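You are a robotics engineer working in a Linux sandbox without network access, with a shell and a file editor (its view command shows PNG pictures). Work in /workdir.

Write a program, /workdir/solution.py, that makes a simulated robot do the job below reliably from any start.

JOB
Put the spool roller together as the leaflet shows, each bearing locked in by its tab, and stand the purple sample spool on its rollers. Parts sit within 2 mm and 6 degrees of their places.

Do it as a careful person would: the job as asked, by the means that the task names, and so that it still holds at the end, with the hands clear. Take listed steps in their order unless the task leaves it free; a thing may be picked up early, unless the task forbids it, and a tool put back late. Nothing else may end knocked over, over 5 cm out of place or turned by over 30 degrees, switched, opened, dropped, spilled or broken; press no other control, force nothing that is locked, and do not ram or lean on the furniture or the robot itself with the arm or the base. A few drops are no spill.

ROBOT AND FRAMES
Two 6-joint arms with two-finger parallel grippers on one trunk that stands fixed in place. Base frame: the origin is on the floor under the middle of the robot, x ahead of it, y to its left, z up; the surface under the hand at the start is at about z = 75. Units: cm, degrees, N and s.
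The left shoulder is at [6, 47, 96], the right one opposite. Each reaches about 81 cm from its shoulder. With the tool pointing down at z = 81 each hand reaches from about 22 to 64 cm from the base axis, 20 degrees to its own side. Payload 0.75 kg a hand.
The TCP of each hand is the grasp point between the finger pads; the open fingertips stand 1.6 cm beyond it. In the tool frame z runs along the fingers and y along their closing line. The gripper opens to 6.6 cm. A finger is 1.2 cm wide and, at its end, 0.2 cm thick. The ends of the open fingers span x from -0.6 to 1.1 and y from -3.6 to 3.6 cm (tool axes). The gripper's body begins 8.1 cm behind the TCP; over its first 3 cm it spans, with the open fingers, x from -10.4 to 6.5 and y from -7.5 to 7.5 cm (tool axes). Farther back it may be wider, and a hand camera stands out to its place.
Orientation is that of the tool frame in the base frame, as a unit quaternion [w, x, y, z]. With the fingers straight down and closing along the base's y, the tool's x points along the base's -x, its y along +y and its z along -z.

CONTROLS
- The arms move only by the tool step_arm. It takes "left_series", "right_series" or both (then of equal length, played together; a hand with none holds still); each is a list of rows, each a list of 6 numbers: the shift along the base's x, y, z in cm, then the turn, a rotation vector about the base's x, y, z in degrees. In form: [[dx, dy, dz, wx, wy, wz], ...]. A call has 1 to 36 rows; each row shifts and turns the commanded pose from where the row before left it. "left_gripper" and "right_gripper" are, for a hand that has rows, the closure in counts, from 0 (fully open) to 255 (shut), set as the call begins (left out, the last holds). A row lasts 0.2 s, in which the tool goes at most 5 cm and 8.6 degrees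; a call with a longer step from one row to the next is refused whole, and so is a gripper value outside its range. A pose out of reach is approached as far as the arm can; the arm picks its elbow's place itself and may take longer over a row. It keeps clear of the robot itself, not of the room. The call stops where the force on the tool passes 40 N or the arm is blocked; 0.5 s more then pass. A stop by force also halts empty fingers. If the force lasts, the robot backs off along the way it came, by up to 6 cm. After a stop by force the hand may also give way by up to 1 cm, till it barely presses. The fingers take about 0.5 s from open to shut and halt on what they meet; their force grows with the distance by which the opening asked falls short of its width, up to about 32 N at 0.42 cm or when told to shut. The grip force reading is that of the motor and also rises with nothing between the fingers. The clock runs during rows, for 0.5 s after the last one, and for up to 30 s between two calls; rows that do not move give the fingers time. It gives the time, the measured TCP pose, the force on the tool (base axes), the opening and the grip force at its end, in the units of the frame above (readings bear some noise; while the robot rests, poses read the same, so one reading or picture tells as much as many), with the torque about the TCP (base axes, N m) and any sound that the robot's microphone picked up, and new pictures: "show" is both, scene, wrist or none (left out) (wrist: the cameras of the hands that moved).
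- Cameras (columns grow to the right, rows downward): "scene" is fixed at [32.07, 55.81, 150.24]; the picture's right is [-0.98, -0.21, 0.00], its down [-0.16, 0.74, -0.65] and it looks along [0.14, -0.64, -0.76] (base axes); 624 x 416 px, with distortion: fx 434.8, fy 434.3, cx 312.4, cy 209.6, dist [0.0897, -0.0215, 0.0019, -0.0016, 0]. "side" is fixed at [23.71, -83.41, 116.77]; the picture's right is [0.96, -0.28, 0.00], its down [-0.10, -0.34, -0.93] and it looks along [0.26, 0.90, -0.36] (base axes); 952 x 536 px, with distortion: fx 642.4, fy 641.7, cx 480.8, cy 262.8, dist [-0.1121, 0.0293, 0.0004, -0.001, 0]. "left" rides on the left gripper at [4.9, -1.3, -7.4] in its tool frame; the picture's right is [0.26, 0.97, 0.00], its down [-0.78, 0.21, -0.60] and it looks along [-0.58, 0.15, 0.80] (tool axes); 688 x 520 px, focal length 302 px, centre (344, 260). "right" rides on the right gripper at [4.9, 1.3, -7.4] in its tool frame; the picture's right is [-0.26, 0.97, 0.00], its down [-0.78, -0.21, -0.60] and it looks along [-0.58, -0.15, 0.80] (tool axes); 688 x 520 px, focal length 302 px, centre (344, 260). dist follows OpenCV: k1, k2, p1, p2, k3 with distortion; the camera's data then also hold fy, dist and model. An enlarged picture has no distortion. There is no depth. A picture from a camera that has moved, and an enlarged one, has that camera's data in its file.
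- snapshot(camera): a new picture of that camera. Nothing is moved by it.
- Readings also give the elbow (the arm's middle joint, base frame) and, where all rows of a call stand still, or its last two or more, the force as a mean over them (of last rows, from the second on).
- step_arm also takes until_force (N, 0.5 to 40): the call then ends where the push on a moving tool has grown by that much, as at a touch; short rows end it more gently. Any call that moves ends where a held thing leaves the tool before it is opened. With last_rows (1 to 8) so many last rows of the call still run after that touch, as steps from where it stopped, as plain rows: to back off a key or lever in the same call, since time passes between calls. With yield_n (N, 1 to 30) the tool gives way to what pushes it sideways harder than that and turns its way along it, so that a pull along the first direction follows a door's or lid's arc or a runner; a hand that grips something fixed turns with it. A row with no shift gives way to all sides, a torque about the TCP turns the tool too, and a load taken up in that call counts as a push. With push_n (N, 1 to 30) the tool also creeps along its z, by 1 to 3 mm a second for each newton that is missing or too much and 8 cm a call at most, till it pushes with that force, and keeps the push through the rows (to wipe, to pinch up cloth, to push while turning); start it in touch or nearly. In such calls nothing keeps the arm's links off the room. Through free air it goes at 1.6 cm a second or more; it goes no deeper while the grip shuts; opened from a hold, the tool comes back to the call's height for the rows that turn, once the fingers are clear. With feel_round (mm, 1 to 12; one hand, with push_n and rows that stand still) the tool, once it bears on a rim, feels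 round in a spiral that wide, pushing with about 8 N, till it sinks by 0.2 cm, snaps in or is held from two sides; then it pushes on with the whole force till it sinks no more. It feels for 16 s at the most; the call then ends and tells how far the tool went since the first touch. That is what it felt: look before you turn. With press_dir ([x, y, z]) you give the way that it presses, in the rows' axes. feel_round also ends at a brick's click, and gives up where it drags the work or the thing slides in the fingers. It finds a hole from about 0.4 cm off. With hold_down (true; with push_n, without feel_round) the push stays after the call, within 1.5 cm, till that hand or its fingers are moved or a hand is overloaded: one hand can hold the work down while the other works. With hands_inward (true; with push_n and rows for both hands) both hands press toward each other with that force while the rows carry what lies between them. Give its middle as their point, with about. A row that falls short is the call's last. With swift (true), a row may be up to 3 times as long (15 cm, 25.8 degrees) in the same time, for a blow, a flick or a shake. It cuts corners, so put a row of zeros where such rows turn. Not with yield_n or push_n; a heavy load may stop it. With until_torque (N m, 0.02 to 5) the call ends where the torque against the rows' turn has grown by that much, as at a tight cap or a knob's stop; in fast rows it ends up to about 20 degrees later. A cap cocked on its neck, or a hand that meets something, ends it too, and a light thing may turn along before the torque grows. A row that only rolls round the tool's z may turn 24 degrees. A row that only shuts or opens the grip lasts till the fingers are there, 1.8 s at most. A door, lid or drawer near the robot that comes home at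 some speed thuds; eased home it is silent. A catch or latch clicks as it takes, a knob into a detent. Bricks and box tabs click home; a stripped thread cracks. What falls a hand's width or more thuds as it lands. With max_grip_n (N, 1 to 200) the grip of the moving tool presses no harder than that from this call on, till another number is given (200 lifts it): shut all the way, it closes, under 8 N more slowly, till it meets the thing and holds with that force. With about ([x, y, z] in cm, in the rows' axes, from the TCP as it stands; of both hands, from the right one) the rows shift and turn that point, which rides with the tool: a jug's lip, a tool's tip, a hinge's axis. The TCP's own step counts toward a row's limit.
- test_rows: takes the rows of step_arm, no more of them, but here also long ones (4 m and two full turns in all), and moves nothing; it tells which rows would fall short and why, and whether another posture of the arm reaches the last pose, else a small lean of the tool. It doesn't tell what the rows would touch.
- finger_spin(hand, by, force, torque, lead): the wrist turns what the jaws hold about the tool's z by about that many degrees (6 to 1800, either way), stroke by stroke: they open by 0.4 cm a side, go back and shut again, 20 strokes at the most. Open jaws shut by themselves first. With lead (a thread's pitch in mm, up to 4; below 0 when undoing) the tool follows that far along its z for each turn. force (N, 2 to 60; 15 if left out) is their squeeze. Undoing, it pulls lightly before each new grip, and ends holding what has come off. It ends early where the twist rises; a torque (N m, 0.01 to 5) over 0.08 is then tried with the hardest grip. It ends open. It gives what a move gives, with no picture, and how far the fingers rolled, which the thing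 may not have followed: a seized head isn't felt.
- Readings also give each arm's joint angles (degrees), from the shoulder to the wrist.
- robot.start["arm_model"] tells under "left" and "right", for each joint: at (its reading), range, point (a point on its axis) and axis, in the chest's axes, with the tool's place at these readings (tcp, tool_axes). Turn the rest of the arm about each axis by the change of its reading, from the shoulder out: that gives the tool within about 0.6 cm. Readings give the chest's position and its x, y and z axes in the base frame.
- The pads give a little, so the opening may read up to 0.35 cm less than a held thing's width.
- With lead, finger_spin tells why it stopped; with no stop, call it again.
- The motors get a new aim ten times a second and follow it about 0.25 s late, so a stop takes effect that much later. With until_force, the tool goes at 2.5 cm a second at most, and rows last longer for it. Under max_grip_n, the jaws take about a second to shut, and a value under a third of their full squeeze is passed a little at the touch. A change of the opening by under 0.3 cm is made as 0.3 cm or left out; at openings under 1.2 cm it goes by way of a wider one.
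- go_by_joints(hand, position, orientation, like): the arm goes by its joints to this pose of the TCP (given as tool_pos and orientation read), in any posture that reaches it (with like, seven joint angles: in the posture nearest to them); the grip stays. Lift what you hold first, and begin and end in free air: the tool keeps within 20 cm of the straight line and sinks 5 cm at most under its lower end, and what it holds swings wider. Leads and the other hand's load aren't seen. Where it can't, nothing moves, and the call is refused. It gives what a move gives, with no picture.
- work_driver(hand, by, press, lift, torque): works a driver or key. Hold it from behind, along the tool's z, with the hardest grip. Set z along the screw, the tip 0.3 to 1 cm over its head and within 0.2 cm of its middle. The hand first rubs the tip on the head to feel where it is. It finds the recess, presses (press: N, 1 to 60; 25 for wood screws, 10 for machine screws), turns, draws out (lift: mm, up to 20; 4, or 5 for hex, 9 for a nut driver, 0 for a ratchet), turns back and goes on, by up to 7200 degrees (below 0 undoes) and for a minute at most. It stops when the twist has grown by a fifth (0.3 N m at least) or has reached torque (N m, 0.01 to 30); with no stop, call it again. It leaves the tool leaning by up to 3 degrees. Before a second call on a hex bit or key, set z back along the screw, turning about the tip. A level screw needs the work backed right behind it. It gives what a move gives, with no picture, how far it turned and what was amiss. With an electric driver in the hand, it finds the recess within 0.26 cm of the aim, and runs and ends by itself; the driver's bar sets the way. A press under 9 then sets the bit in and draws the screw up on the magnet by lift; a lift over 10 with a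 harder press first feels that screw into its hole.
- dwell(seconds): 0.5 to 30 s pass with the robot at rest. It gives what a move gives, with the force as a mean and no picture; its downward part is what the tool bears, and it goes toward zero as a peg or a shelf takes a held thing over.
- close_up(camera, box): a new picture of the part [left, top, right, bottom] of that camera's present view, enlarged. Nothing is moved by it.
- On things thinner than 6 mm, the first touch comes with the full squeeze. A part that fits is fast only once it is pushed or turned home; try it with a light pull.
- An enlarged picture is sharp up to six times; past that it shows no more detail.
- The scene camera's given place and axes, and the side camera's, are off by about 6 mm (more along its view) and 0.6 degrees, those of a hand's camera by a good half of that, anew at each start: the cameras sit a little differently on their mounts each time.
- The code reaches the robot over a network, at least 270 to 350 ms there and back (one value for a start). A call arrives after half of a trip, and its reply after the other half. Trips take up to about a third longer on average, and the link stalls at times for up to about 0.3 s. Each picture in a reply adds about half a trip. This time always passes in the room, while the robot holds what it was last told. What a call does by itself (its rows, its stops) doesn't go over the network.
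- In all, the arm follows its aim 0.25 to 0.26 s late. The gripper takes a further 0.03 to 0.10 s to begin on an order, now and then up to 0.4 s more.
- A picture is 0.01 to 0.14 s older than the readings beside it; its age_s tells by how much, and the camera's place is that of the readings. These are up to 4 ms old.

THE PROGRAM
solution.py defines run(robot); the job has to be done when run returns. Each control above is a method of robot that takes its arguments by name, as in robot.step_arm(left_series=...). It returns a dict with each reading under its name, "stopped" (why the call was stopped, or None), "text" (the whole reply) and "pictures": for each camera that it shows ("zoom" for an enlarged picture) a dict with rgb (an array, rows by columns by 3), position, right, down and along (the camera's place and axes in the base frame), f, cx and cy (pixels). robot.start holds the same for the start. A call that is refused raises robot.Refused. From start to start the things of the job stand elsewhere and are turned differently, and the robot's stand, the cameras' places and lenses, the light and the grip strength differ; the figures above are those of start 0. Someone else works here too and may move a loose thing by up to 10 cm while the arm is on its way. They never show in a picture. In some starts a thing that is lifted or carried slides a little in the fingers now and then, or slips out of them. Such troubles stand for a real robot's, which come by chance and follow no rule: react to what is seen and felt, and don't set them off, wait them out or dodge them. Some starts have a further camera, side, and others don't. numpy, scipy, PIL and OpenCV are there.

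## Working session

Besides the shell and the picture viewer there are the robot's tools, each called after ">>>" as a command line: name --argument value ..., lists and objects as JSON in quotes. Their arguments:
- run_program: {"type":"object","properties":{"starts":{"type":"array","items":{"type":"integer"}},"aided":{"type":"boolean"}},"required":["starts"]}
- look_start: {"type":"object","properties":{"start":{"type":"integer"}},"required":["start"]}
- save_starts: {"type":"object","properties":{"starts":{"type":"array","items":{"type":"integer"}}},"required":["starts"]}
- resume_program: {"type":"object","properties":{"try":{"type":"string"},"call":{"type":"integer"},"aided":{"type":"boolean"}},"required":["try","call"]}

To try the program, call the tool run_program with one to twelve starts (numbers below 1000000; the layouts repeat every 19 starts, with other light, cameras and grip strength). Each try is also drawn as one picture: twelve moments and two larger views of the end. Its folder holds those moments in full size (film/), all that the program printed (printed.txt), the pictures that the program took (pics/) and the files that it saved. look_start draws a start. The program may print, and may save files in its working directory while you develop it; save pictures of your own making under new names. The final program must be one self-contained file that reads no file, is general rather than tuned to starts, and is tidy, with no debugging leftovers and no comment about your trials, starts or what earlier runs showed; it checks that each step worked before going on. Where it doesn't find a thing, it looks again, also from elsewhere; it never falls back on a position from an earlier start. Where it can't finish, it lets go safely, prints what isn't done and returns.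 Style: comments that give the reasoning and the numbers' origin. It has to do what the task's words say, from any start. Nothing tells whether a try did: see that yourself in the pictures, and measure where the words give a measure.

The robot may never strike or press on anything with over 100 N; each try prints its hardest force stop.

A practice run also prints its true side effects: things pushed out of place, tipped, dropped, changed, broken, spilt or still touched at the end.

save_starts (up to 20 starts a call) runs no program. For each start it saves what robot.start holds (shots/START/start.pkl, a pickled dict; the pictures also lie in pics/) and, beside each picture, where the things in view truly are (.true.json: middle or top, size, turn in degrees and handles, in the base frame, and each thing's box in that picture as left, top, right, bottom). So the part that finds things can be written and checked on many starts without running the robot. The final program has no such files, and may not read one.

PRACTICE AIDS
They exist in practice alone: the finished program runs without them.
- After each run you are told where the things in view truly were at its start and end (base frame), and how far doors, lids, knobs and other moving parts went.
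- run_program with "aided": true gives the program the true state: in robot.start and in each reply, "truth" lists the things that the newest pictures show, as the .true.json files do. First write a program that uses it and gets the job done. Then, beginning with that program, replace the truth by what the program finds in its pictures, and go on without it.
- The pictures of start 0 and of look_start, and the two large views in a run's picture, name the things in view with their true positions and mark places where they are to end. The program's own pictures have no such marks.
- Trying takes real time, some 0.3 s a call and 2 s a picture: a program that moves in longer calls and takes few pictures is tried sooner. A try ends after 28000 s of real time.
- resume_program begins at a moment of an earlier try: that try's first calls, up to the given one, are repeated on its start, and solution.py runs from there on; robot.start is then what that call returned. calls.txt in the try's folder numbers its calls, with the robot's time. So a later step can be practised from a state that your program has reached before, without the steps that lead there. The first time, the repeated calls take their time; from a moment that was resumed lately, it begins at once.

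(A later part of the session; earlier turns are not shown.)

```bash
cd /workdir/dev; cat src/70* src/80*
```

```text
class Failed(Exception):
    """A step did not work."""


def sight(azimuth, tilt):
    """The way from a thing to a camera that stands at that azimuth, tilt degrees off the vertical."""
    return rot((0, 0, azimuth)) @ rot((0, tilt, 0)) @ UP


class Bench:
    """Both arms and what is known of the things on the bench: moving, looking and finding."""

    def __init__(self, robot):
        self.robot = robot
        self.arms = self.left, self.right = Arm(robot, 'left'), Arm(robot, 'right')
        self.things, self.trays, self.walls = [], [], [(STAND, np.eye(4))]

    def all(self, kind):
        return [thing for thing in self.things if thing.kind is kind]

    def other(self, arm):
        return self.right if arm is self.left else self.left

    def bodies(self, *without):
        skip = [*without] + [arm.held for arm in self.arms]
        fixtures = [(shape, tray @ T) for tray, members in zip(self.trays, FIXTURES) for shape, T in members]
        return [(t.shape, t.T) for t in self.things if t not in skip] + fixtures + self.walls

    def floor(self, point):
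        """The height of what lies under a point: a tray, or else the bench."""
        inside = [np.abs(carry(inv(tray), point)[:2] - (0, TRAY_Y)) < (10, 16.5) for tray in self.trays]
        return TRAY_FLOOR if not self.trays or np.all(inside, axis=1).any() else TABLE

    def front(self):
        """The trays' near edge; the bench ends 2 cm before it."""
        return min([tray[0, 3] for tray in self.trays] or [23]) - 10.2

    def travel(self, arm, goal, alone=True):
        """Go up, across by the joints and down to goal, no higher than clearance needs; an empty hand opens."""
        other = self.other(arm)
        if alone and norm(other.tool[:2, 3] - goal[:2, 3]) < 45:
            self.park(other)
        start, others = arm.tool, self.bodies() + other.body(other.tool, other.gap)
        gap, ways = arm.gap if arm.held else OPEN, []
        for height in min(start[2, 3], goal[2, 3]) + np.array([0, 2, 4, 7, 10, 14, 19, 25]):
            high_start, high_goal = (shifted(T, UP * max(0, height - T[2, 3])) for T in (start, goal))
            a, b = arm.joints_for(high_start), arm.joints_for(high_goal)
            n = math.ceil(max(np.abs(b - a).max() / 8, norm(high_goal[:3, 3] - high_start[:3, 3]) / 2, 1))
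            path = arm.line(high_start) if high_start[2, 3] > start[2, 3] else []
            path += [a + (b - a) * (i + 1) / n for i in range(n)]
            path += arm.line(goal, high_goal) if high_goal[2, 3] > goal[2, 3] else []
            short = 0.0
            for T in map(arm.tool_at, path):
                # The arm trails its aim by a good centimetre at speed; near the ends it is slow.
                wanted = min(1.5, 0.3 * norm(T[:3, 3] - start[:3, 3]), 0.3 * norm(T[:3, 3] - goal[:3, 3]))
                short += wanted - clearance(arm.body(T, gap), others, wanted) if wanted > 0.1 else 0
            ways.append((short, path))
            if short < 0.01:
                break
        arm.follow(min(ways, key=lambda way: way[0])[1], 3.0 if arm.held else 4.0, rest=3, gap=None if arm.held else OPEN)
        if np.abs(arm.aim - arm.q - arm.droop(arm.q)).max() > 3:
            arm.take_aim()
            arm.move(goal)

    def park(self, arm):
        goal = pose(DOWN, (27, 36 * arm.side, 103))
        if norm(arm.tool[:3, 3] - goal[:3, 3]) > 3:
            self.travel(arm, goal, alone=False)

    def view(self, arm, target, way, distance):
        """Bring the camera to about that way from target, which then shows just past the fingertips.

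        Gives False if the arm can't.
        """
        eye = arm.mount[:3, 3]
        line = unit(np.array([PAD_X, 0, 6.0]) - eye)
        poses = []
        for yaw, pitch, roll in itertools.product(range(-180, 180, 20), range(-30, 51, 10), (-25, 0, 25)):
            R = rot((0, 0, yaw)) @ rot((0, -pitch, 0)) @ rot((roll, 0, 0)) @ DOWN
            T = pose(R, target - R @ (eye + line * distance))
            off = angle(-R @ line, way)
            if off < 35 and T[2, 3] > TABLE + 10:
                poses.append((off + 0.1 * abs(roll) + 0.04 * np.abs(arm.joints_for(T) - arm.q).max(), T))
        others = self.bodies()
        for _, T in sorted(poses, key=lambda p: p[0]):
            if arm.room(T) > 2 and clearance(arm.body(T, OPEN), others, 3) >= 3:
                self.travel(arm, T)
                return True
        return False

    def blockers(self, arm, picture, *without):
        """What may hide a thing from this arm's camera."""
        other = self.other(arm)
        return picture.fingers + self.bodies(*without) + other.body(other.tool, other.gap)

    def rested(self, kind, picture, fit, others):
        """A pose seen, made exact by the floor that the part rests on, unless it leans on something."""
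        T, info, share = fit
        middle = carry(T, kind.shape.centre)
        resting = kind.settled(T, self.floor(middle))
        fused, misfit = fuse(resting, spread([2, 2, 0.07, 1, 1, 20]), T, info)
        if misfit < 4:
            return fused
        low = carry(resting, kind.shape.centre)
        resting = shifted(resting, picture.on_level(picture.project(middle), low[2]) - low)
        fitted, _, fitting = picture.fit(kind.shape, resting, spread([0.3, 0.3, 0.003, 0.1, 0.1, 5]), others, 6)
        return fitted if fitting > share - 0.08 or middle[2] < low[2] - 0.5 else T

    def look(self, arm, thing, reach, picture=None):
        """Find a loose thing again within reach of where it was, from where the arm is."""
        kind = thing.kind
        picture = picture or arm.picture(thing.centre, kind.shape.radius + 0.3 + reach)
        others = self.blockers(arm, picture, thing)
        guesses = [about(thing.centre, (0, 0, yaw)) @ T for yaw in (0, -10, 10)
                   for T in (thing.T, kind.settled(thing.T, self.floor(thing.centre)))]
        T, _, share = fit = picture.match(kind, guesses, reach, others)
        if not picture.shows(kind, T, share, others, 0.35):
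            return False
        thing.T = self.rested(kind, picture, fit, others)
        return True

    def look_round(self, arm, thing):
        """Find a thing again, and its tray and neighbours, which the fingers have to pass."""
        picture = arm.picture(thing.centre, thing.shape.radius + 4)
        for i, members in enumerate(FIXTURES):
            if norm(carry(self.trays[i], (0, TRAY_Y, 0)) - thing.centre) < 15:
                holders = joined(TAB, [member for member in members if member[0] is not TRAY])
                others = picture.fingers + [(t.shape, t.T) for t in self.things]
                T, info, share = picture.match(holders, self.trays[i:i + 1], 0.8, others, 1)
                if share > 0.6:
                    self.trays[i] = level(fuse(self.trays[i], spread([0.4, 0.4, 0.05, 0.3, 0.3, 1]), T, info)[0], TRAY_FLOOR)
        for near in self.things:
            if near is not thing and near.seat is None and norm(near.centre - thing.centre) < thing.shape.radius + near.shape.radius + 2:
                self.look(arm, near, 0.8, picture)
        return self.look(arm, thing, 1.2)

    def vantage(self, arm, T, shape, U, enough, *without):
        """T, or a pose beside it, from which the camera sees enough of a shape at U past fingers and load."""
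        others, gap, seen = self.bodies(), arm.gap if arm.held else OPEN, []
        for by in [(0, 0, 0)] + [(*p, r / 3) for r in (3, 6, 9) for p in polygon(0, r, 8)]:
            V = shifted(T, by)
            if not seen or (arm.room(V) > 0 and clearance(arm.body(V, gap), others, 0.7) >= 0.7):
                hiding = arm.fingers(V, gap) + arm.load(V) + self.bodies(*without)
                seen.append((View(V @ arm.mount).in_view(shape, U, hiding), V))
                if seen[-1][0] > enough:
                    break
        return max(seen, key=lambda s: s[0])[1]

    def recognise(self, arm, kind, poses, reach):
        """Take an enlarged picture of a likely place, and note the part if it is there."""
        picture = arm.picture(carry(poses[0], kind.shape.centre), kind.shape.radius + reach)
        others = self.blockers(arm, picture)
        T, _, share = fit = picture.match(kind, poses, reach, others)
        if kind is BASE and share > 0.6:
            # Only the square hole tells the base's two ends apart.
            T, _, share = fit = picture.best_fit(kind, [T @ pose((0, 0, a)) for a in (0, 90, 180, 270)], LOOSE, others)
        if not picture.shows(kind, T, share, others, 0.55 if kind is BEARING else 0.65):
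            return None
        T = self.rested(kind, picture, fit, others) if self.trays else T
        if clearance([(kind.shape, shifted(T, 0.2 * UP))], [(t.shape, t.T) for t in self.things], 0.1) < -0.25:
            return None
        self.things.append(Thing(kind, T))
        return self.things[-1]

    def scan(self, arm, target, kinds, radius=13):
        """Look for the missing parts of these kinds in a picture round target."""
        picture = arm.picture(target, radius)
        hands = self.blockers(arm, picture, *self.things)

        def wanted(place):
            # The floor of the room, in front of the bench, is reddish too.
            return (self.front() - 2 < place[0] and norm((place - target)[:2]) < radius
                    and not picture.hidden(place[None], [(t.shape, t.T) for t in self.things] + hands)[0])

        for kind in kinds:
            if len(self.all(kind)) >= PARTS[kind]:
                continue
            for place in picture.candidates(kind, self.floor(target)):
                if len(self.all(kind)) >= PARTS[kind] or not wanted(place):
                    continue
                place[2] = self.floor(place)
                others = self.blockers(arm, picture)
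                T, _, share = picture.match(kind, kind.poses(place), 0.6 * kind.shape.radius + 0.4, others)
                if share > 0.55 and picture.coloured(kind, T, others) > (0.1 if kind.painted else 0.5):
                    place = np.r_[carry(T, kind.shape.centre)[:2], place[2]]
                    self.recognise(arm, kind, [T] + kind.poses(place), 0.3 * kind.shape.radius + 0.5)

    def missing(self, kinds=PARTS):
        return [kind for kind in kinds if len(self.all(kind)) < PARTS[kind]]

    def hunt(self, kinds, targets, radius=13, distance=30, rounds=4):
        """Look at these places, from a new side in each round, till no part of these kinds is missing."""
        for turn, target in itertools.product(range(rounds), targets):
            if not self.missing(kinds):
                break
            for arm in sorted(self.arms, key=lambda arm: (bool(arm.held), norm(target - arm.shoulder))):
                home = math.atan2(*(arm.shoulder - target)[1::-1]) / RAD
                way = sight(home + arm.side * (10, 170, 80, -70)[turn % 4], (25, 15, 25, 20)[turn % 4])
                if self.view(arm, target, way, distance):
                    self.scan(arm, target, kinds, radius)
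                    break
        return not self.missing(kinds)

    def find_again(self, thing):
        """Hunt for a thing that is not where it was: there first, then in wider and wider rings."""
        self.things.remove(thing)
        middle, known = np.r_[thing.centre[:2], TABLE + 1], list(self.things)
        for radius, count in ((0, 1), (9, 4), (20, 8)):
            targets = [middle + np.r_[p, 0] for p in polygon(0, radius, count)]
            if self.hunt([thing.kind], targets, rounds=2):
                found, = (t for t in self.things if t not in known)
                thing.T = found.T
                self.things[self.things.index(found)] = thing
                return
        raise Failed(f'a {thing.kind.name} is not to be found')

    def calibrate(self):
        """Find the two frames, and from many views of them what each arm's readings are off by."""
        targets = [np.array([x, y, TABLE + 3.0]) for x, y in ((42, 14), (42, -18), (50, 0), (34, 0), (42, 28), (42, -32))]
        if not self.hunt([FRAME], targets, radius=22, distance=40):
            raise Failed('the two side frames are not to be found')
        frames = sorted(self.all(FRAME), key=lambda frame: -frame.centre[1])
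        calibration, marks = Calibration(self.arms), {}
        # Eight views with the hand turned and tilted in all ways fix an arm's errors; a view of
        # the other arm's frame then puts both arms into the same world.
        own = ((0, 30, 24), (50, 20, 19), (100, 40, 26), (75, 5, 22), (30, 50, 24), (-20, 10, 30), (-70, 25, 22), (-120, 10, 20))
        for arm, frame, views in ((self.left, frames[0], own), (self.right, frames[1], own),
                                  (self.right, frames[0], ((0, 35, 36), (-30, 40, 40))),
                                  (self.left, frames[1], ((0, 35, 36), (-30, 40, 40)))):
            good = 0
            for turn, tilt, distance in views * 2:
                if good == len(views):
                    break
                home = math.atan2(*(arm.shoulder - frame.centre)[1::-1]) / RAD
                if not self.view(arm, frame.centre, sight(home - arm.side * turn, tilt), distance):
                    continue
                reach = 3.5 if good < 2 else 1.2
                picture = arm.picture(frame.centre, 5.3 + reach)
                others = picture.fingers + [(FRAME_HOLDER, frame.T)] * (good >= 2)
                turned = [about(frame.centre, (0, 0, yaw)) @ frame.T for yaw in (-10, -5, 0, 5, 10)]
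                T, _, share = picture.match(FRAME, turned, reach, picture.fingers, 3)
                T, info, share = picture.fit(FRAME.shape, T, spread([1, 1, 1, 4, 4, 4]),
                                             picture.fingers + [(FRAME_HOLDER, T)], 5)
                if share < SURE:
                    before = frame.centre
                    self.find_again(frame)
                    if norm(frame.centre - before) > (4 if good < 2 else 1):
                        marks.pop(frame, None)
                    continue
                if frame not in marks:
                    marks[frame] = calibration.add_mark(FRAME.settled(T, TRAY_FLOOR))
                calibration.add_view(arm, marks[frame], picture.camera, T, info, spread([0.015] * 3 + [0.08] * 3))
                calibration.solve()
                for thing, mark in marks.items():
                    thing.T = calibration.marks[mark][0]
                good += 1
                if views is own and good in (6, 8):
                    self.view_fingers(arm, calibration, 3.0 if good == 6 else OPEN)
            if good < len(views) // 2:
                raise Failed(f'the {arm.name} camera has too few good views of a frame')
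        self.trays = [level(frame.T, TRAY_FLOOR) for frame in frames]
        self.walls.append((CLUTTER, pose(at=(max(tray[0, 3] for tray in self.trays), 0, 0))))

    def view_fingers(self, arm, calibration, gap):
        """The fingertips in the picture tell where the camera sits on the hand."""
        if gap < OPEN:
            arm.grip(gap)
        picture = arm.picture(carry(arm.tool, (0.3, 0, 0.6)), max(2.4, 0.375 * gap + 1))
        T, info, share = picture.fit(fingertips_shape(arm.gap), arm.tool, spread([0.15] * 3 + [0.4] * 3), reach=12)
        if share > 0.8:
            calibration.add_view(arm, None, picture.camera, T, info, spread([0.01, 0.01, 0.03, 0.4, 0.4, 0.4]))
            calibration.solve()

    def survey(self):
        """Find all parts: on the trays, and the base between them."""
        between = (self.trays[0][:3, 3] + self.trays[1][:3, 3]) / 2
        for tray in self.trays[::-1]:
            self.hunt(PARTS, [carry(tray, (0, y, 1)) for y in (21, 9)], rounds=1)
        self.hunt([BASE], [between + (x, y, 1) for x, y in ((6, 0), (14, 0), (6, 7), (6, -7))], 18, 34)
        targets = [carry(tray, (x, y, 1)) for tray in self.trays[::-1] for x, y in ((0, 10), (0, 22))]
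        if not self.hunt(PARTS, targets):
            self.hunt(PARTS, [t + (x, 0, 0) for t in targets + [between] for x in (-9, 9)], rounds=2)
        if self.missing():
            raise Failed('not to be found: ' + ', '.join(kind.name for kind in self.missing()))


HOVER = 7.0
BARRED = 100.0


def strain(arm, T):
    """How awkward a tool pose is: by its lean, the camera's slant and the room that the joints have left."""
    lean = angle(T[:3, 2], -UP)
    room = min(arm.room(T), arm.room(shifted(T, 4 * UP)), 4 * (62 - lean)) if lean < 67 else -99
    if room < 0:
        return BARRED * (1 - room / 8)
    slant = angle(T[:3, :3] @ ((PAD_X, 0, 2) - arm.mount[:3, 3]), -UP)
    return (lean / 30) ** 2 + max(0, slant - 50) / 15 + 0.3 * max(0, 10 - room) - 0.02 * arm.side * T[1, 3] + 1


def crowding(arm, T, gap, others):
    """A cost for how near the hand comes to other things at T, and where it hovers behind that."""
    cost, back = 0.0, back_off(T, HOVER)
    for bodies, least, wanted in ((arm.fingers(T, gap), 0.04, 0.35), (arm.bulk(T), 0.3, 1.3),
                                  (arm.fingers(back, OPEN) + arm.bulk(back), 0.3, 1.0)):
        room = clearance(bodies, others, wanted)
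        if room < least:
            return BARRED * (1 + (least - room) / (least + 0.12))
        cost += 3 * ((wanted - room) / (wanted - least)) ** 2
    return cost


def best_stance(arm, kind, poses, grasp, others, limit=BARRED):
    """The cheapest way under limit to have a grasp on a part at one of the poses: (cost, index, turn)."""
    found = [(strain(arm, T @ turn @ grasp.pose), i, turn) for i, T in enumerate(poses) for turn in TURNS[kind]
             if T[2, :3] @ turn[:3, :3] @ grasp.pose[:3, 2] < -0.45]
    best = (limit, None, None)
    for cost, i, turn in sorted(found, key=lambda f: f[0]):
        if cost >= best[0]:
            break
        cost += crowding(arm, poses[i] @ turn @ grasp.pose, grasp.gap, others)
        if cost < best[0]:
            best = (cost, i, turn)
    return best


Plan = collections.namedtuple('Plan', 'cost arm thing grasp')


def takes(bench, things, arms=None):
    """All ways to take one of the things, the cheapest first."""
    found = []
    for thing, arm in itertools.product(things, arms or bench.arms):
        others = bench.bodies(thing)
        for grasp in GRASPS[thing.kind]:
            cost, _, turn = best_stance(arm, thing.kind, [thing.T], grasp, others)
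            if turn is not None:
                cost += grasp.cost + 0.003 * np.abs(arm.joints_for(thing.T @ turn @ grasp.pose) - arm.q).max()
                found.append(Plan(cost, arm, thing, grasp._replace(pose=turn @ grasp.pose)))
    return sorted(found, key=lambda take: take.cost)


def best_plan(bench, options, goals):
    """The cheapest of these ways to take a thing with which it can be put at one of the goals, or None."""
    best, limit = None, BARRED
    for take in options:
        if take.cost >= limit:
            break
        cost, i, _ = best_stance(take.arm, take.thing.kind, goals, take.grasp, bench.bodies(take.thing), limit - take.cost)
        if i is not None:
            limit = take.cost + cost
            best = take._replace(cost=limit)
    return best


def free_spots(bench, thing, rests=1):
    """Poses in which the thing could lie clear of all else: on the trays, or on the bench between them."""
    middle = (bench.trays[0][:3, 3] + bench.trays[1][:3, 3]) / 2
    places = [carry(tray, (x, y, 0)) for y in (3.1, 15) for x in (0, -3, 3, -6, 6) for tray in bench.trays[::-1]]
    places += [np.r_[middle[:2] + (x, y), TABLE] for x in (-2, -5, 2, 6, 10) for y in (-8.8, 8.8, 0, -3, 3)]
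    others, front = bench.bodies(thing), bench.front()
    return [T for place in places for T in thing.kind.poses(place, 30, rests) if carry(T, thing.shape.skin)[:, 0].min() > front
            and clearance([(thing.shape, shifted(T, 0.45 * UP))], others, 0.4) >= 0.4]


def relay_plan(bench, things, goals):
    """Where no grasp suits both ends: a way to put a thing down so that one does, as (plan, spot)."""
    found = []
    for thing in things:
        options, now = takes(bench, [thing])[:12], thing.T
        for spot in free_spots(bench, thing) if options else []:
            first = best_plan(bench, options, [spot])
            thing.T = spot
            second = first and best_plan(bench, takes(bench, [thing]), goals)
            thing.T = now
            if second:
                found.append((first._replace(cost=first.cost + second.cost), spot))
            if len(found) >= 5:
                break
        if found:
            return min(found, key=lambda f: f[0].cost)
    return None, None


class Place:
    """Where a part belongs, in the base's axes; its anchors are the places of the parts that hold it."""

    def __init__(self, kind, T, anchors):
        self.kind, self.T, self.anchors, self.thing = kind, T, anchors, None


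CRADLE_Y, BEARING_Y, TAB_Y, TAB_Z = 1.5, 0.2, 0.75, 2.8


def leaflet(base):
    """The places of all parts, in the leaflet's order and in the groups that are built together."""
    frames = [Place(FRAME, flip @ pose(at=(0, SLOT_Y, SLOT_FLOOR)), [base]) for flip in FLIPS]
    rollers = [Place(ROLLER, pose(at=(x, 0, SLOT_FLOOR + SEAT_Z)), frames) for x in (-SEAT_X, SEAT_X)]
    bearings = [[Place(BEARING, frame.T @ pose(at=(m * x, CRADLE_Y, SEAT_Z)), [frame]) for frame, m in zip(frames, (1, -1))]
                for x in (-SEAT_X, SEAT_X)]
    tabs = [Place(TAB, frame.T @ pose(at=(x, TAB_Y, TAB_Z)), [frame]) for frame in frames for x in (-SEAT_X, SEAT_X)]
    guide = Place(GUIDE, pose(at=(HOLE_X, 0, SLOT_FLOOR)), [base])
    spool = Place(SPOOL, pose(at=(0, 0, SLOT_FLOOR + SEAT_Z + math.sqrt((6.6 + 0.9) ** 2 - SEAT_X ** 2))), frames + rollers)
    return [frames, rollers, *bearings, tabs, [guide], [spool]]
```

```bash
cd /workdir/dev; cat src/85* src/90*
```

```text
class Hands(Bench):
    """Taking a part, carrying it and letting it go."""

    def fetch(self, things, goals):
        """Take one of the things so that it can be put at one of the goals; gives the arm."""
        for _ in range(6):
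            plan, spot = best_plan(self, takes(self, things), goals), None
            if plan is None:
                plan, spot = relay_plan(self, things, goals)
            if plan is None:
                raise Failed(f'no grasp suits the {things[0].kind.name}')
            plan = self.approach(plan, goals if spot is None else [spot])
            if plan:
                self.take(plan)
                if spot is None:
                    return plan.arm
                self.put_down(plan.arm, [spot])
        raise Failed(f'the {things[0].kind.name} does not come to lie handily')

    def approach(self, plan, goals):
        """Hover over the thing and look; gives the plan that suits what is seen there, or None."""
        arm, thing = plan.arm, plan.thing
        for _ in range(3):
            self.travel(arm, self.vantage(arm, back_off(thing.T @ plan.grasp.pose, HOVER), thing.shape, thing.T, 0.75, thing))
            if not self.look_round(arm, thing):
                before = thing.centre
                self.find_again(thing)
                if norm(thing.centre - before) > 0.6:
                    return None
            plan = best_plan(self, takes(self, [thing], [arm]), goals)
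            if plan is None or norm(apart(thing.T @ plan.grasp.pose, arm.tool)[3:]) < 25:
                break
        return plan

    def take(self, plan):
        _, arm, thing, grasp = plan
        T = thing.T @ grasp.pose
        if norm(arm.tool[:3, 3] - back_off(T, HOVER)[:3, 3]) > 2:
            self.travel(arm, back_off(T, HOVER))
        arm.grip(grasp.gap)
        arm.move(back_off(T, 2.2), speed=1.5)
        picture = arm.picture(thing.centre, thing.shape.radius + 0.8)
        if picture.coloured(thing.kind, thing.T, self.blockers(arm, picture, thing), 1.0) < 0.1 + 0.5 * (not thing.kind.painted):
            raise Failed(f'the {thing.kind.name} is no longer there')
        for back in (1.0, 0):
            arm.move(back_off(T, back), speed=0.5, rest=1)
            arm.settle(back_off(T, back))
        if norm(carry(arm.tool, PAD) - carry(T, PAD)) > 0.35:
            raise Failed(f'the fingers do not get round the {thing.kind.name}')
        arm.grip(0)
        if abs(arm.gap + 0.08 - grasp.width) > 0.25:
            arm.grip(grasp.gap)
            raise Failed(f'the fingers shut to the wrong width for the {thing.kind.name}')
        # The pads centre and square the part; what is off along them stays.
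        x, _, z, _, turn, _ = apart(inv(T) @ arm.tool, np.eye(4))
        arm.take_up(thing, grasp, inv(grasp.pose @ pose((0, turn, 0), (x, 0, z))))
        arm.move(shifted(arm.tool, 2.5 * UP), speed=0.6, learn=0.6)

    def see_hold(self, arm):
        """Measure how the part sits in the fingers; gives False if it has slid."""
        kind, shape = arm.held.kind, arm.held.shape
        picture = arm.picture(carry(arm.tool @ arm.hold, shape.centre), shape.radius + 0.8)
        T0, pads = arm.tool @ arm.hold, arm.tool @ pose(at=PAD)
        cov = spread([0.2, 0.04, 0.2, 2, 6, 2], T0, pads)
        T, info, share = picture.best_fit(kind, [T0], cov, arm.fingers())
        if share < 0.8:
            slid = [pads @ pose((0, turn, 0), (x, 0, z)) @ inv(pads) @ T0
                    for turn in (0, -12, 12, -28, 28) for x, z in ((0, 0), (-0.4, 0), (0.4, 0), (0, 0.5))]
            other = picture.best_fit(kind, slid, cov, arm.fingers())
            if other[2] > share + 0.08:
                T, info, share = other
        if share < 0.6:
            raise Failed(f'the {arm.held.kind.name} does not show between the fingers')
        fused, misfit = fuse(T0, spread([0.08, 0.04, 0.08, 2, 3, 2], T0, pads), T, info)
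        arm.hold = inv(arm.tool) @ (fused if misfit < 4 else T)
        step = apart(arm.tool @ arm.hold, T0)
        return norm(step[:3]) < 0.5 and norm(step[3:]) < 8

    def bring(self, arm, goals, height):
        """Carry the held part to that height over the handiest of the goals; gives its index."""
        for _ in range(3):
            _, i, turn = best_stance(arm, arm.held.kind, goals, arm.grasp._replace(pose=inv(arm.hold)), self.bodies(), 2 * BARRED)
            if i is None:
                raise Failed(f'the {arm.held.kind.name} sits badly in the fingers')
            arm.hold = arm.hold @ inv(turn)
            self.travel(arm, shifted(goals[i], height * UP) @ inv(arm.hold))
            if self.see_hold(arm):
                return i
        raise Failed(f'the {arm.held.kind.name} keeps sliding')

    def let_go(self, arm):
        """Ease off, open and draw back along the fingers."""
        arm.put_off()
        arm.press(np.zeros(3))
        arm.grip(arm.grasp.gap)
        arm.move(back_off(arm.tool, HOVER), speed=1.2)
        arm.grip(OPEN)

    def put_down(self, arm, spots):
        thing = arm.held
        T = spots[self.bring(arm, spots, 2.5)] @ inv(arm.hold)
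        arm.move(shifted(T, 0.7 * UP), speed=1)
        arm.settle(shifted(T, 0.7 * UP))
        arm.glide(shifted(T, -0.25 * UP))
        self.let_go(arm)
        if not self.look(arm, thing, 1.2):
            self.find_again(thing)


RIMS = {FRAME: 0.9, ROLLER: 2.9, BEARING: 0.5, TAB: 2.2, GUIDE: 0.9, SPOOL: 0.44}
DITHER = [(0, 0)] * 3 + [*polygon(0, 0.07, 4), (0, 0), *polygon(0, 0.12, 6), (0, 0), *polygon(0, 0.18, 6)]
PUSH_WAY = rot((-48, 0, 0)) @ -UP
PUSHES = [grasp_pose(np.array([0, 0.45, -0.11]), m * np.cross(X, PUSH_WAY), PUSH_WAY, 0) for m in (1, -1)]


class Job(Hands):
    """Building the spool roller."""

    def __init__(self, robot):
        super().__init__(robot)
        self.foot = Place(BASE, np.eye(4), [])
        self.groups = leaflet(self.foot)

    @property
    def base(self):
        return self.foot.thing

    def built(self):
        return [thing for thing in self.things if thing.seat is not None]

    def set_base(self, T):
        for thing in self.built():
            thing.T = T @ thing.seat

    def place_base(self):
        base, = self.all(BASE)
        (x, y), (u, v) = (tray[:2, 3] for tray in self.trays)
        middle = (max(min(x, u) - 3.4, 34), (y + v) / 2 - np.clip((y + v) / 2, -1.5, 1.5), TABLE)
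        goals = [pose((0, 0, turn), middle) for turn in ((0, 180) if middle[0] < 42 else (0,))]
        if all(norm(step[:3]) > 3 or abs(step[5]) > 15 for step in (apart(goal, base.T) for goal in goals)):
            arm = self.holder() or self.fetch([base], goals)
            self.put_down(arm, goals)
        else:
            self.foot.thing, base.seat = base, np.eye(4)

    def holder(self):
        return next((arm for arm in self.arms if arm.held), None)

    def see_assembly(self, arm, anchors, reach=1.2, turns=(0, -4, 4)):
        """Find what is built so far, and then the anchors alone; gives the picture, or None."""
        built = self.built()
        whole = joined(FRAME if len(built) > 1 else BASE, [(t.shape, t.seat) for t in built])
        part = joined(anchors[0].kind, [(place.thing.shape, place.thing.seat) for place in anchors])
        picture = arm.picture(carry(self.base.T, part.shape.centre), part.shape.radius + reach)
        guesses = [about(self.base.centre, (0, 0, turn)) @ level(self.base.T, TABLE) for turn in turns]
        T, _, share = picture.match(whole, guesses, reach, self.blockers(arm, picture, *built), 2)
        if share < 0.6:
            return None
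        self.set_base(T)
        T, info, share = picture.best_fit(part, [T], spread([0.2, 0.2, 0.2, 2, 2, 2]),
                                          self.blockers(arm, picture, *(place.thing for place in anchors)))
        if share < 0.6:
            return None
        self.set_base(fuse(level(T, TABLE), spread([1, 1, 0.08, 1, 1, 5]), T, info)[0])
        return picture

    def locate(self, arm, anchors):
        """See the assembly from where the arm is, or from beside that if the load is in the way."""
        here, things = arm.tool, [place.thing for place in anchors]
        T = self.vantage(arm, here, Group([(t.shape, t.seat) for t in things]), self.base.T, 0.4, *things)
        if norm(T[:3, 3] - here[:3, 3]) > 1:
            arm.move(T, rest=3)
        picture = self.see_assembly(arm, anchors)
        if picture:
            return picture
        for turn, arm in itertools.product((10, 170, 80, -70), sorted(self.arms, key=lambda arm: bool(arm.held))):
            home = math.atan2(*(arm.shoulder - self.base.centre)[1::-1]) / RAD
            if self.view(arm, self.base.centre, sight(home + arm.side * turn, 20), 36):
                if self.see_assembly(arm, [self.foot], 12, range(0, 360, 8)):
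                    raise Failed('the base has been moved')
        raise Failed('the base is not to be found')

    def tool_for(self, arm, place, *by, motion=np.eye(4)):
        """The tool's pose that has the held part so far from its place, in the place's axes."""
        return self.base.T @ place.T @ pose(at=by) @ motion @ inv(arm.hold)

    def offset(self, arm, place):
        return (inv(self.base.T @ place.T) @ arm.tool @ arm.hold)[:3, 3]

    def aim_anew(self, arm, place):
        arm.move(self.tool_for(arm, place, 0, 0, RIMS[place.kind] + 1.5), speed=1)
        if not self.see_hold(arm):
            raise Failed(f'the {place.kind.name} has slid')
        self.locate(arm, place.anchors)

    def peck(self, arm, place):
        """Lower the part on its place till it sinks past the rim."""
        rim, trim = RIMS[place.kind], np.zeros(2)
        for i, dither in enumerate(DITHER):
            if i % 5 == 4:
                self.aim_anew(arm, place)
            wanted = np.add(dither, (0, 0.12 if place.kind is TAB else 0))
            x, y = wanted - trim
            arm.move(self.tool_for(arm, place, x, y, rim + 0.8), speed=1, rest=1)
            arm.glide(self.tool_for(arm, place, x, y, rim + 0.1))
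            miss = self.offset(arm, place)[:2] - wanted
            trim += 0.6 * miss
            if norm(miss) > 0.15:
                continue
            arm.glide(self.tool_for(arm, place, x, y, rim - 0.55))
            if self.offset(arm, place)[2] > rim - 0.28:
                arm.press(-5 * UP)
            if self.offset(arm, place)[2] < rim - 0.28:
                return
        raise Failed(f'the {place.kind.name} does not go in')

    def tilt_in(self, arm, place):
        """One flange goes in first and is laid against its frame; that leaves room for the other."""
        side = arm.side * np.sign(self.base.T[1, 1])

        def tool(up, tilt, y):
            return self.tool_for(arm, place, 0, y * side, up, motion=about((0, -3 * side, 0), (tilt * side, 0, 0)))

        arm.move(tool(3.3, 9, 0.15))
        arm.settle(tool(3.3, 9, 0.15), carry(arm.hold, (0, -3 * side, -1.3)))
        for step in ((2.3, 9, 0.15), (2.3, 9, -0.15), (2.1, 0, -0.15), (1.0, 0, -0.05)):
            arm.glide(tool(*step))
        if self.offset(arm, place)[2] > 1.4:
            raise Failed('the roller does not go in')

    def cradle(self, arm, place):
        """The bearing comes down a little outside its place, clear of the rails."""
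        arm.move(self.tool_for(arm, place, 0, 0.35, 0.6))
        arm.settle(self.tool_for(arm, place, 0, 0.35, 0.6))
        arm.glide(self.tool_for(arm, place, 0, 0, 0.25))

    def seat(self, arm, place):
        """Go down to the seat, and rock the part if it binds on the way."""
        x, y, _ = self.offset(arm, place) * (place.kind is not BEARING)
        arm.glide(self.tool_for(arm, place, x, y, -0.2), speed=0.35)
        for x, y in ((0, 0), (1, 0), (-1, 0), (0, 1), (0, -1), (0, 0)):
            if self.offset(arm, place)[2] < 0.15:
                return
            arm.press(self.base.T[:3, :3] @ (1.5 * x, 1.5 * y, -7))
        if self.offset(arm, place)[2] > 0.25:
            raise Failed(f'the {place.kind.name} does not go down')

    def build_in(self, group):
        """Put one more part of this group at its place."""
        free, kind = [place for place in group if not place.thing], group[0].kind
        goals = [self.base.T @ place.T for place in free]
        arm = self.holder() or self.fetch([thing for thing in self.all(kind) if thing.seat is None], goals)
        place, thing = free[self.bring(arm, goals, RIMS[kind] + 2)], arm.held
        self.locate(arm, place.anchors)
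        {ROLLER: self.tilt_in, BEARING: self.cradle}.get(kind, self.peck)(arm, place)
        self.seat(arm, place)
        self.let_go(arm)
        self.inspect(arm, place, thing)

    def inspect(self, arm, place, thing):
        """Check by a picture that the part sits at its place."""
        place.thing, thing.seat = thing, place.T
        self.locate(arm, place.anchors)
        picture = arm.picture(thing.centre, thing.shape.radius + 0.8)
        T, info, share = picture.match(thing.kind, [thing.T], 0.8, self.blockers(arm, picture, thing), 1)
        play = 0.2 if thing.kind is BEARING else 0.08
        if share > 0.6 and fuse(thing.T, spread([0.08, play, 0.08, 2, 2, 2], thing.T), T, info)[1] < 4:
            return
        place.thing, thing.seat = None, None
        if share > SURE:
            thing.T = T
        else:
            self.find_again(thing)
        raise Failed(f'the {thing.kind.name} does not sit right')

    def see_bearing(self, arm, place):
        """How far out the bearing is from the middle of its frame, or None if it isn't there."""
        self.locate(arm, place.anchors)
        frame, thing = place.anchors[0].thing, place.thing
        T0 = self.base.T @ place.T
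        picture = arm.picture(carry(T0, (0, -0.6, 0)), 2.2)
        starts = [T0 @ pose(at=(0, y - CRADLE_Y, 0)) for y in np.arange(BEARING_Y, 1.9, 0.27)]
        others = self.blockers(arm, picture, thing)
        T, _, share = picture.best_fit(BEARING, starts, spread([0.04, 0.15, 0.04, 2, 2, 2], T0), others)
        return carry(inv(frame.T), T[:3, 3])[1] if picture.shows(BEARING, T, share, others, 0.3) else None

    def push_home(self, pair):
        """Push two facing bearings in with both hands at once, so that the base stays where it is."""
        pair = sorted(pair, key=lambda place: -(self.base.T @ place.T)[1, 3])
        pushes, seats, depths = {}, {}, {}

        def tool(arm, *by):
            return seats[arm] @ pose(at=by) @ pushes[arm]

        def tip(arm):
            return (inv(seats[arm]) @ arm.tool @ inv(pushes[arm]))[:3, 3]

        for turn in range(4):
            for arm, place in zip(self.arms, pair):
                seats[arm] = self.base.T @ place.T @ pose(at=(0, -CRADLE_Y, 0))
                pushes[arm] = min(PUSHES, key=lambda P: strain(arm, seats[arm] @ P))
                self.travel(arm, tool(arm, 0, 4.5, 2.8), alone=False)
                depths[arm] = self.see_bearing(arm, place)
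                seats[arm] = self.base.T @ place.T @ pose(at=(0, -CRADLE_Y, 0))
                if depths[arm] is None:
                    thing, place.thing, thing.seat = place.thing, None, None
                    self.find_again(thing)
                    raise Failed('a bearing has left its cradle')
            if max(depths.values()) < BEARING_Y + 0.12:
                for place in pair:
                    place.thing.seat = place.T @ pose(at=(0, BEARING_Y - CRADLE_Y, 0))
                return self.set_base(self.base.T)
            if turn == 3:
                raise Failed('a bearing does not go home')
            start = max(depths.values()) + 0.5
            for arm in self.arms:
                arm.move(tool(arm, 0, start + 1, 0.8), gap=0, rest=3)
                arm.move(tool(arm, 0, start, 0), speed=1)
                arm.settle(tool(arm, 0, start, 0))
            trims = {arm: np.zeros(3) for arm in self.arms}
            steps = [(y, 0.3) for y in np.arange(start - 0.3, 0.05, -0.3)] + [(-0.1, force) for force in (1, 2.5, 4, 5 + 3 * turn)]
            for y, force in steps:
                play({arm: arm.pressing(tool(arm, *(trims[arm] + y * Y)), -force * seats[arm][:3, 1]) for arm in self.arms})
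                print('     push %.2f' % y, force, [tip(arm) for arm in self.arms], [np.round(arm.force, 1) for arm in self.arms])  # DEV
                for arm in self.arms:
                    trims[arm] -= tip(arm) * (0.8, 0, 0.5)
            play({arm: arm.pressing(arm.tool, np.zeros(3)) for arm in self.arms})
            for arm in self.arms:
                arm.glide(tool(arm, 0, 1.5, 0.3), speed=0.5)
                arm.move(tool(arm, 0, 4.5, 2.8))

    def next_step(self):
        """The first thing in the leaflet's order that is not done, as a function, or None."""
        if not self.base:
            return self.place_base
        for group in self.groups:
            if not all(place.thing for place in group):
                return functools.partial(self.build_in, group)
            if group[0].kind is BEARING and any(place.thing.seat is place.T for place in group):
                return functools.partial(self.push_home, group)
        return None

    def recover(self):
        """Draw back from where a step failed, and see to a part that is lost or can't be placed."""
        for arm in self.arms:
            thing = arm.held
            if thing and arm.gap < arm.grasp.width / 2:
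                arm.put_off()
                thing.T = thing.kind.settled(thing.T, self.floor(thing.centre))
                arm.move(back_off(arm.tool, 3), speed=1)
                self.find_again(thing)
            elif arm.tool[2, 3] < TABLE + 20:
                arm.move(shifted(arm.tool, 3 * UP) if thing else back_off(arm.tool, 4), speed=1)

    def work(self):
        troubles = (Failed, Stopped, self.robot.Refused)
        failures = 0
        while step := self.next_step():
            try:
                step()
                failures = 0
            except troubles as trouble:
                print('Trying again:', trouble)
                failures += 1
                if failures > 5:
                    raise
                self.recover()
                if failures % 2 == 0 and self.holder():
                    arm = self.holder()
                    self.put_down(arm, free_spots(self, arm.held, None))
```

```bash
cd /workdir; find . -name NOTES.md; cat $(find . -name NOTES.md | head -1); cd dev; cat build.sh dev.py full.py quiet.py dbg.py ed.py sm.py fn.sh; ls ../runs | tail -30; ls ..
```

```text
./NOTES.md
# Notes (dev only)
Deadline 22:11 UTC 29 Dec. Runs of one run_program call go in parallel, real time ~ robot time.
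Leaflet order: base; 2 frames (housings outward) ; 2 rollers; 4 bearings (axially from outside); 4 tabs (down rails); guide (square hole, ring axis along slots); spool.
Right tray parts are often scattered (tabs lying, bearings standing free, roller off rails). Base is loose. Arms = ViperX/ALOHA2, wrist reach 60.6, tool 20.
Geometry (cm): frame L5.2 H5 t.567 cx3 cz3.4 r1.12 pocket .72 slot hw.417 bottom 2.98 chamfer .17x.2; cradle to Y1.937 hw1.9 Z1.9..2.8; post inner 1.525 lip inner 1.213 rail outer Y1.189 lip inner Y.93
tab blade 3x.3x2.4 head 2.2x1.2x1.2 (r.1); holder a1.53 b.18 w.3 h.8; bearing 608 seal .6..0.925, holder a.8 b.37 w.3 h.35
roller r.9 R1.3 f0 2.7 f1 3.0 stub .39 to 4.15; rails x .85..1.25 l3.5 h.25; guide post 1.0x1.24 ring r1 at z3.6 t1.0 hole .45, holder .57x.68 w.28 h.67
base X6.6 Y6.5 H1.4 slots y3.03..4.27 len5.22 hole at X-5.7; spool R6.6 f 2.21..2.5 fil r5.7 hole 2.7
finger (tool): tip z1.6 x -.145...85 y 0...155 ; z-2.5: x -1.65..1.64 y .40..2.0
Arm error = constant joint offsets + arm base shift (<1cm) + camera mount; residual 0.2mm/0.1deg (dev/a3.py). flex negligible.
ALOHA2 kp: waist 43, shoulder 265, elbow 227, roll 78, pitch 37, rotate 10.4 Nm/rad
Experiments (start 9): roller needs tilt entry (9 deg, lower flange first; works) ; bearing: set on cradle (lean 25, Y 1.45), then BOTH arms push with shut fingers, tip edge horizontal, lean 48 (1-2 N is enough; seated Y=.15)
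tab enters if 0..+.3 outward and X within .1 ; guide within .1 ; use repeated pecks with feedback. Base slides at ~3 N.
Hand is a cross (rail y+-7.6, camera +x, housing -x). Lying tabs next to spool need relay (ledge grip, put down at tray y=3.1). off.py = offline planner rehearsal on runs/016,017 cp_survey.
#!/bin/sh
# usage: build.sh [dev tail files]
cd /workdir/dev; cat src/*.py > lib.py; cat lib.py "$@" > ../solution.py
# ---- dev helpers
import traceback,os
class Proxy:
    def __init__(s,robot): s.r=robot; s.start=robot.start; s.Refused=robot.Refused; s.n=0; s.t=0; s.pics=0
    def __getattr__(s,k):
        f=getattr(s.r,k)
        def g(**a):
            s.n+=1; r=f(**a); s.t=r.get('t',s.t); s.pics+=k in('snapshot','close_up')
            snd=[l for l in r.get('text','').split('\n') if any(w in l.lower() for w in ('click','sound','hear','thud','snap'))]
            if snd and k=='step_arm': print('   SOUND',s.n,snd)
            if r.get('stopped'): print('   STOPPED',s.n,r['stopped'])
            return r
        return g
KINDS={k.name:k for k in PARTS}
NP=[0]; LAST={}; JOB=[]
def keep(name,pic,items=(),others=(),raw=False):
    NP[0]+=1; n=f'p{NP[0]:03d}_{name}'
    cv2.imwrite(n+'.jpg',draw(pic,items,others),[1,85])
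    if raw: cv2.imwrite(n+'.png',pic.rgb[:,:,::-1]); pickle.dump(dict(f=pic.f,cx=pic.centre[0],cy=pic.centre[1],camera=pic.camera,fingers=[T for _,T in pic.fingers],T=[T for _,T in items]),open(n+'.pkl','wb'))
    return n
def places(b): return [b.foot]+[p for g in b.groups for p in g]
def checkpoint(b,name=''):
    ix=lambda t: b.things.index(t) if t in b.things else None
    pickle.dump(dict(n=b.robot.n,arms=[dict(errors=a.errors,aim=a.aim,sag=a.sag,esag=a.empty_sag,drawn=a.drawn_mount,held=ix(a.held),hold=a.hold,grasp=a.grasp and tuple(a.grasp),q=a.q,gap=a.gap) for a in b.arms],
        things=[(t.kind.name,t.T,t.seat) for t in b.things],trays=b.trays,places=[ix(p.thing) for p in places(b)]),open(f'cp_{b.robot.n}.pkl','wb'))
    print('== CP',b.robot.n,name,'t %.0f cpu %.0f pics %d'%(b.robot.t,time.process_time(),b.robot.pics))
def restore(cls,robot,path):
    d=pickle.load(open(path,'rb')); robot.n=d['n']
    pics={a:dict(right=(1,0,0),down=(0,1,0),along=(0,0,1),position=(0,0,0)) for a in('left','right')}
    st=dict(robot.start,pictures=pics)
    for a,s in zip(('left','right'),d['arms']):
        for k,v in (('_orientation',(0,0,1,0)),('_tool_pos',(35,0,100)),('_finger_gap',s.get('gap',OPEN)),('_contact_force',(0,0,0))): st.setdefault(a+k,v)
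    robot.start=st; b=cls(robot)
    b.things=[Thing(KINDS[k],T) for k,T,c in d['things']]; b.trays=d['trays']
    b.walls.append((CLUTTER, pose(at=(max(tray[0, 3] for tray in b.trays), 0, 0))))
    for t,x in zip(b.things,d['things']): t.seat=x[2]
    for p,i in zip(places(b),d.get('places',[])):
        if i is not None:
            p.thing=b.things[i]
            if np.allclose(p.thing.seat,p.T): p.thing.seat=p.T
    for a,s in zip(b.arms,d['arms']):
        a.drawn_mount=s['drawn']; a.set_errors(s['errors']); a.aim=s['aim']; a.sag=s['sag']; a.empty_sag=s.get('esag',s['sag']); a.hold=s['hold']; a.held=None if s['held'] is None else b.things[s['held']]; a.q=s['q']
        a.grasp=s.get('grasp') and Grasp(*s['grasp'])
    return b
def wrap(cls,name,after=None,before=None):
    f=getattr(cls,name)
    def g(self,*a,**k):
        if before: before(self,*a,**k)
        try: r=f(self,*a,**k)
        except Failed:
            if after and name in('see_hold','inspect'): after(self,'FAIL',*a,**k)
            raise
        if after: after(self,r,*a,**k)
        return r
    setattr(cls,name,g)
def _bf(pic,r,kind,starts,cov,others): LAST.update(prev=LAST.get('share',0),pic=pic,kind=kind,shape=kind.shape,T=r[0],share=r[2],others=others,start=starts[-1])
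wrap(Picture,'best_fit',_bf)
def last(name,raw=False):
    L=LAST; return 'sh %.2f vw %.2f col %.2f '%(L['share'],L['pic'].in_view(L['shape'],L['T'],L['others']),L['pic'].coloured(L['kind'],L['T'],L['others']))+keep(name,L['pic'],[(L['shape'],L['T'])],L['others'],raw)
lean=lambda T: round(angle(T[:3,2],-UP))
wrap(Bench,'recognise',lambda b,r,arm,kind,*a: print('  recognise',arm.name,kind.name,'YES' if r else 'no',carry(LAST['T'],kind.shape.centre),last('rec_'+kind.name+('_y' if r else '_n'))))
wrap(Bench,'scan',lambda b,r,arm,target,*a: print('  scan',arm.name,target,'t %.0f cpu %.0f'%(b.robot.t,time.process_time()),[k.name for k in b.missing()]))
wrap(Calibration,'solve',lambda c,r: print('  cal',c.views[-1][0].name,c.views[-1][2],'mis %.1f max %.1f'%(r[-1],r.max())))
wrap(Bench,'view',lambda b,r,arm,target,way,d: r or print('  no view',arm.name,target,way,d))
wrap(Bench,'look',lambda b,r,arm,thing,reach,picture=None: (picture is None) and print('  look',thing.kind.name,r,thing.centre,apart(thing.T,LAST['was']),last('look_'+thing.kind.name)),lambda b,arm,thing,*a: LAST.update(was=thing.T))
wrap(Bench,'find_again',None,lambda b,t: print('  FIND AGAIN',t.kind.name,t.centre))
wrap(Hands,'take',lambda b,r,p: print('  took gap %.2f'%p.arm.gap,'miss',apart(inv(p.arm.hold),p.grasp.pose)),lambda b,p: print(' take',b.robot.n,p.arm.name,p.thing.kind.name,'cost %.1f w %.2f gap %.2f lean'%(p.cost,p.grasp.width,p.grasp.gap),lean(p.thing.T@p.grasp.pose),p.thing.centre))
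wrap(Hands,'see_hold',lambda b,r,arm: print('  hold',b.robot.n,r,apart(arm.hold,LAST['hold']),'raw',apart(inv(arm.tool)@LAST['T'],LAST['hold']),'lean',lean(arm.tool),last('hold')),lambda b,arm: LAST.update(hold=arm.hold))
wrap(Hands,'put_down',None,lambda b,arm,spots: print(' put_down',b.robot.n,arm.held.kind.name,spots[0][:3,3]))
wrap(Job,'see_assembly',lambda b,r,arm,*a: print('  assembly',b.robot.n,arm.name,bool(r),apart(b.base.T,LAST['base']),'z %.2f'%b.base.T[2,3],'whole %.2f'%LAST['prev'],last('asm')),lambda b,*a: LAST.update(base=b.base.T))
def _full(b,arm,place): return apart(inv(b.base.T@place.T)@arm.tool@arm.hold,np.eye(4))
CUR={}
for _n in ('peck','tilt_in','cradle','seat'): wrap(Job,_n,lambda b,*a: CUR.clear(),(lambda n: lambda b,arm,place: (CUR.update(b=b,place=place),print(' ',n,b.robot.n)))(_n))
def _after(tag): return lambda arm,*a,**k: CUR and arm.held and print('    ',tag,arm.robot.n,_full(CUR['b'],arm,CUR['place']),'F',np.round(arm.force,1))
wrap(Arm,'glide',_after('glide')); wrap(Arm,'press',_after('press'))
wrap(Job,'recover',None,lambda b: (CUR.clear(),print('  recover',b.robot.n,[(round(a.gap,2),apart(inv(LAST['G'])@a.tool,np.eye(4))) for a in b.arms if a is LAST.get('taker')])))
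wrap(Hands,'take',None,lambda b,p: LAST.update(G=p.thing.T@p.grasp.pose,taker=p.arm))
def _col(pic,r,kind,T,others=(),unseen=0.0):
    if unseen: print('  last look %.2f'%r,keep('lastlook',pic,[(kind.shape,T)],others))
wrap(Picture,'coloured',_col)
wrap(Job,'inspect',lambda b,r,arm,place,thing: print('  inspect',r or 'ok',apart(inv(b.base.T@place.T)@LAST['T'],np.eye(4)),last('insp')))
wrap(Job,'see_bearing',lambda b,r,arm,place: print('  bearing',arm.name,r and round(r,2),last('bear')))
wrap(Job,'next_step',lambda b,r: checkpoint(b,r and (r.__name__ if not hasattr(r,'func') else r.func.__name__+' '+r.args[0][0].kind.name)))
def finish(b,f):
    try: f()
    except Exception: print(traceback.format_exc())
    try:
        for a in b.arms: b.park(a)
    except Exception: print(traceback.format_exc())
    print('END t %.0f cpu %.0f calls %d pics %d'%(b.robot.t,time.process_time(),b.robot.n,b.robot.pics),'built',len(b.built()))
def run(robot):
    b=Job(Proxy(robot))
    def f():
        for a in b.arms: a.take_aim()
        for a in b.arms: b.park(a)
        b.calibrate(); b.survey(); b.work()
    finish(b,f)
_log=open('log.txt','a',buffering=1)
_print=print
def print(*a): _print(*a,file=_log)
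import pickle, time
np.set_printoptions(precision=2, suppress=True, linewidth=170)
def draw(pic,items,others=(),im=None,col=(0,255,0)):
    if im is None: im=np.uint8((pic.rgb[:,:,::-1]/255.)**.75*255).copy()
    for shape,T in items:
        P,u,n=pic.outline(shape,T,others)
        for p,m in zip(u-0.5,n):
            t=np.array([m[1],-m[0]])*1.2
            cv2.line(im,tuple(np.int32((p-t)*16)),tuple(np.int32((p+t)*16)),col,1,cv2.LINE_AA,4)
    return im
import sys
def sub(name,old,new,count=1):
    import glob
    p,=glob.glob(f'/workdir/dev/src/{name}*.py') if name[0].isdigit() else [f'/workdir/dev/{name}']
    s=open(p).read()
    assert s.count(old)>=1,(name,old[:70])
    assert count==0 or s.count(old)==count,(name,s.count(old),old[:70])
    open(p,'w').write(s.replace(old,new))
import sys,re,glob
for d in sorted(sum((glob.glob('/workdir/runs/'+a+'*') for a in sys.argv[1:]),[])):
    out=[];pk=0;t0=None
    for l in open(d+'/log.txt'):
        if l.startswith('== CP'):
            w=l.split(); nm=w[4][:2] if w[3]=='build_in' else w[3][:4]
            out.append(('/%d'%pk if pk else '')+' %s@%s'%(nm,w[2])); pk=0
        elif l.startswith('Trying'): out.append(' [!'+l[14:].strip().replace('the ','')+']')
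        elif l.startswith(' put_down'): out.append(' pd')
        elif 'FIND AGAIN' in l: out.append(' FA')
        elif 'STOPPED' in l: out.append(' STOP')
        elif l.startswith('END'): out.append('\n   '+l.strip())
        elif re.match(r'\S*(Error|Failed|Stopped|Refused)',l): out.append('\n   '+l.strip())
        elif l.startswith('     glide'): pk+=1
    print(d.split('/')[-1],''.join(out))
sh_ () 
{ 
    awk -v a="== CP $2 " -v b="== CP $3 " 'index($0,b)==1{exit} index($0,a)==1{f=1} f' $1/log.txt | sed 's/  */ /g; s/\[ /[/g' | cut -c1-175
}
010_start9
011_start9
012_start9
013_start9
014_start9
015_start9
016_start1
016_start4
017_start38
017_start40
017_start41
017_start44
017_start45
017_start46
017_start49
017_start50
017_start51
017_start52
017_start53
017_start54
018_start0
019_start10
019_start8
019_start9
020_start0
020_start1
020_start10
020_start11
020_start8
020_start9
NOTES.md
dev
pics
runs
shots
solution.py
start0
t.py
```

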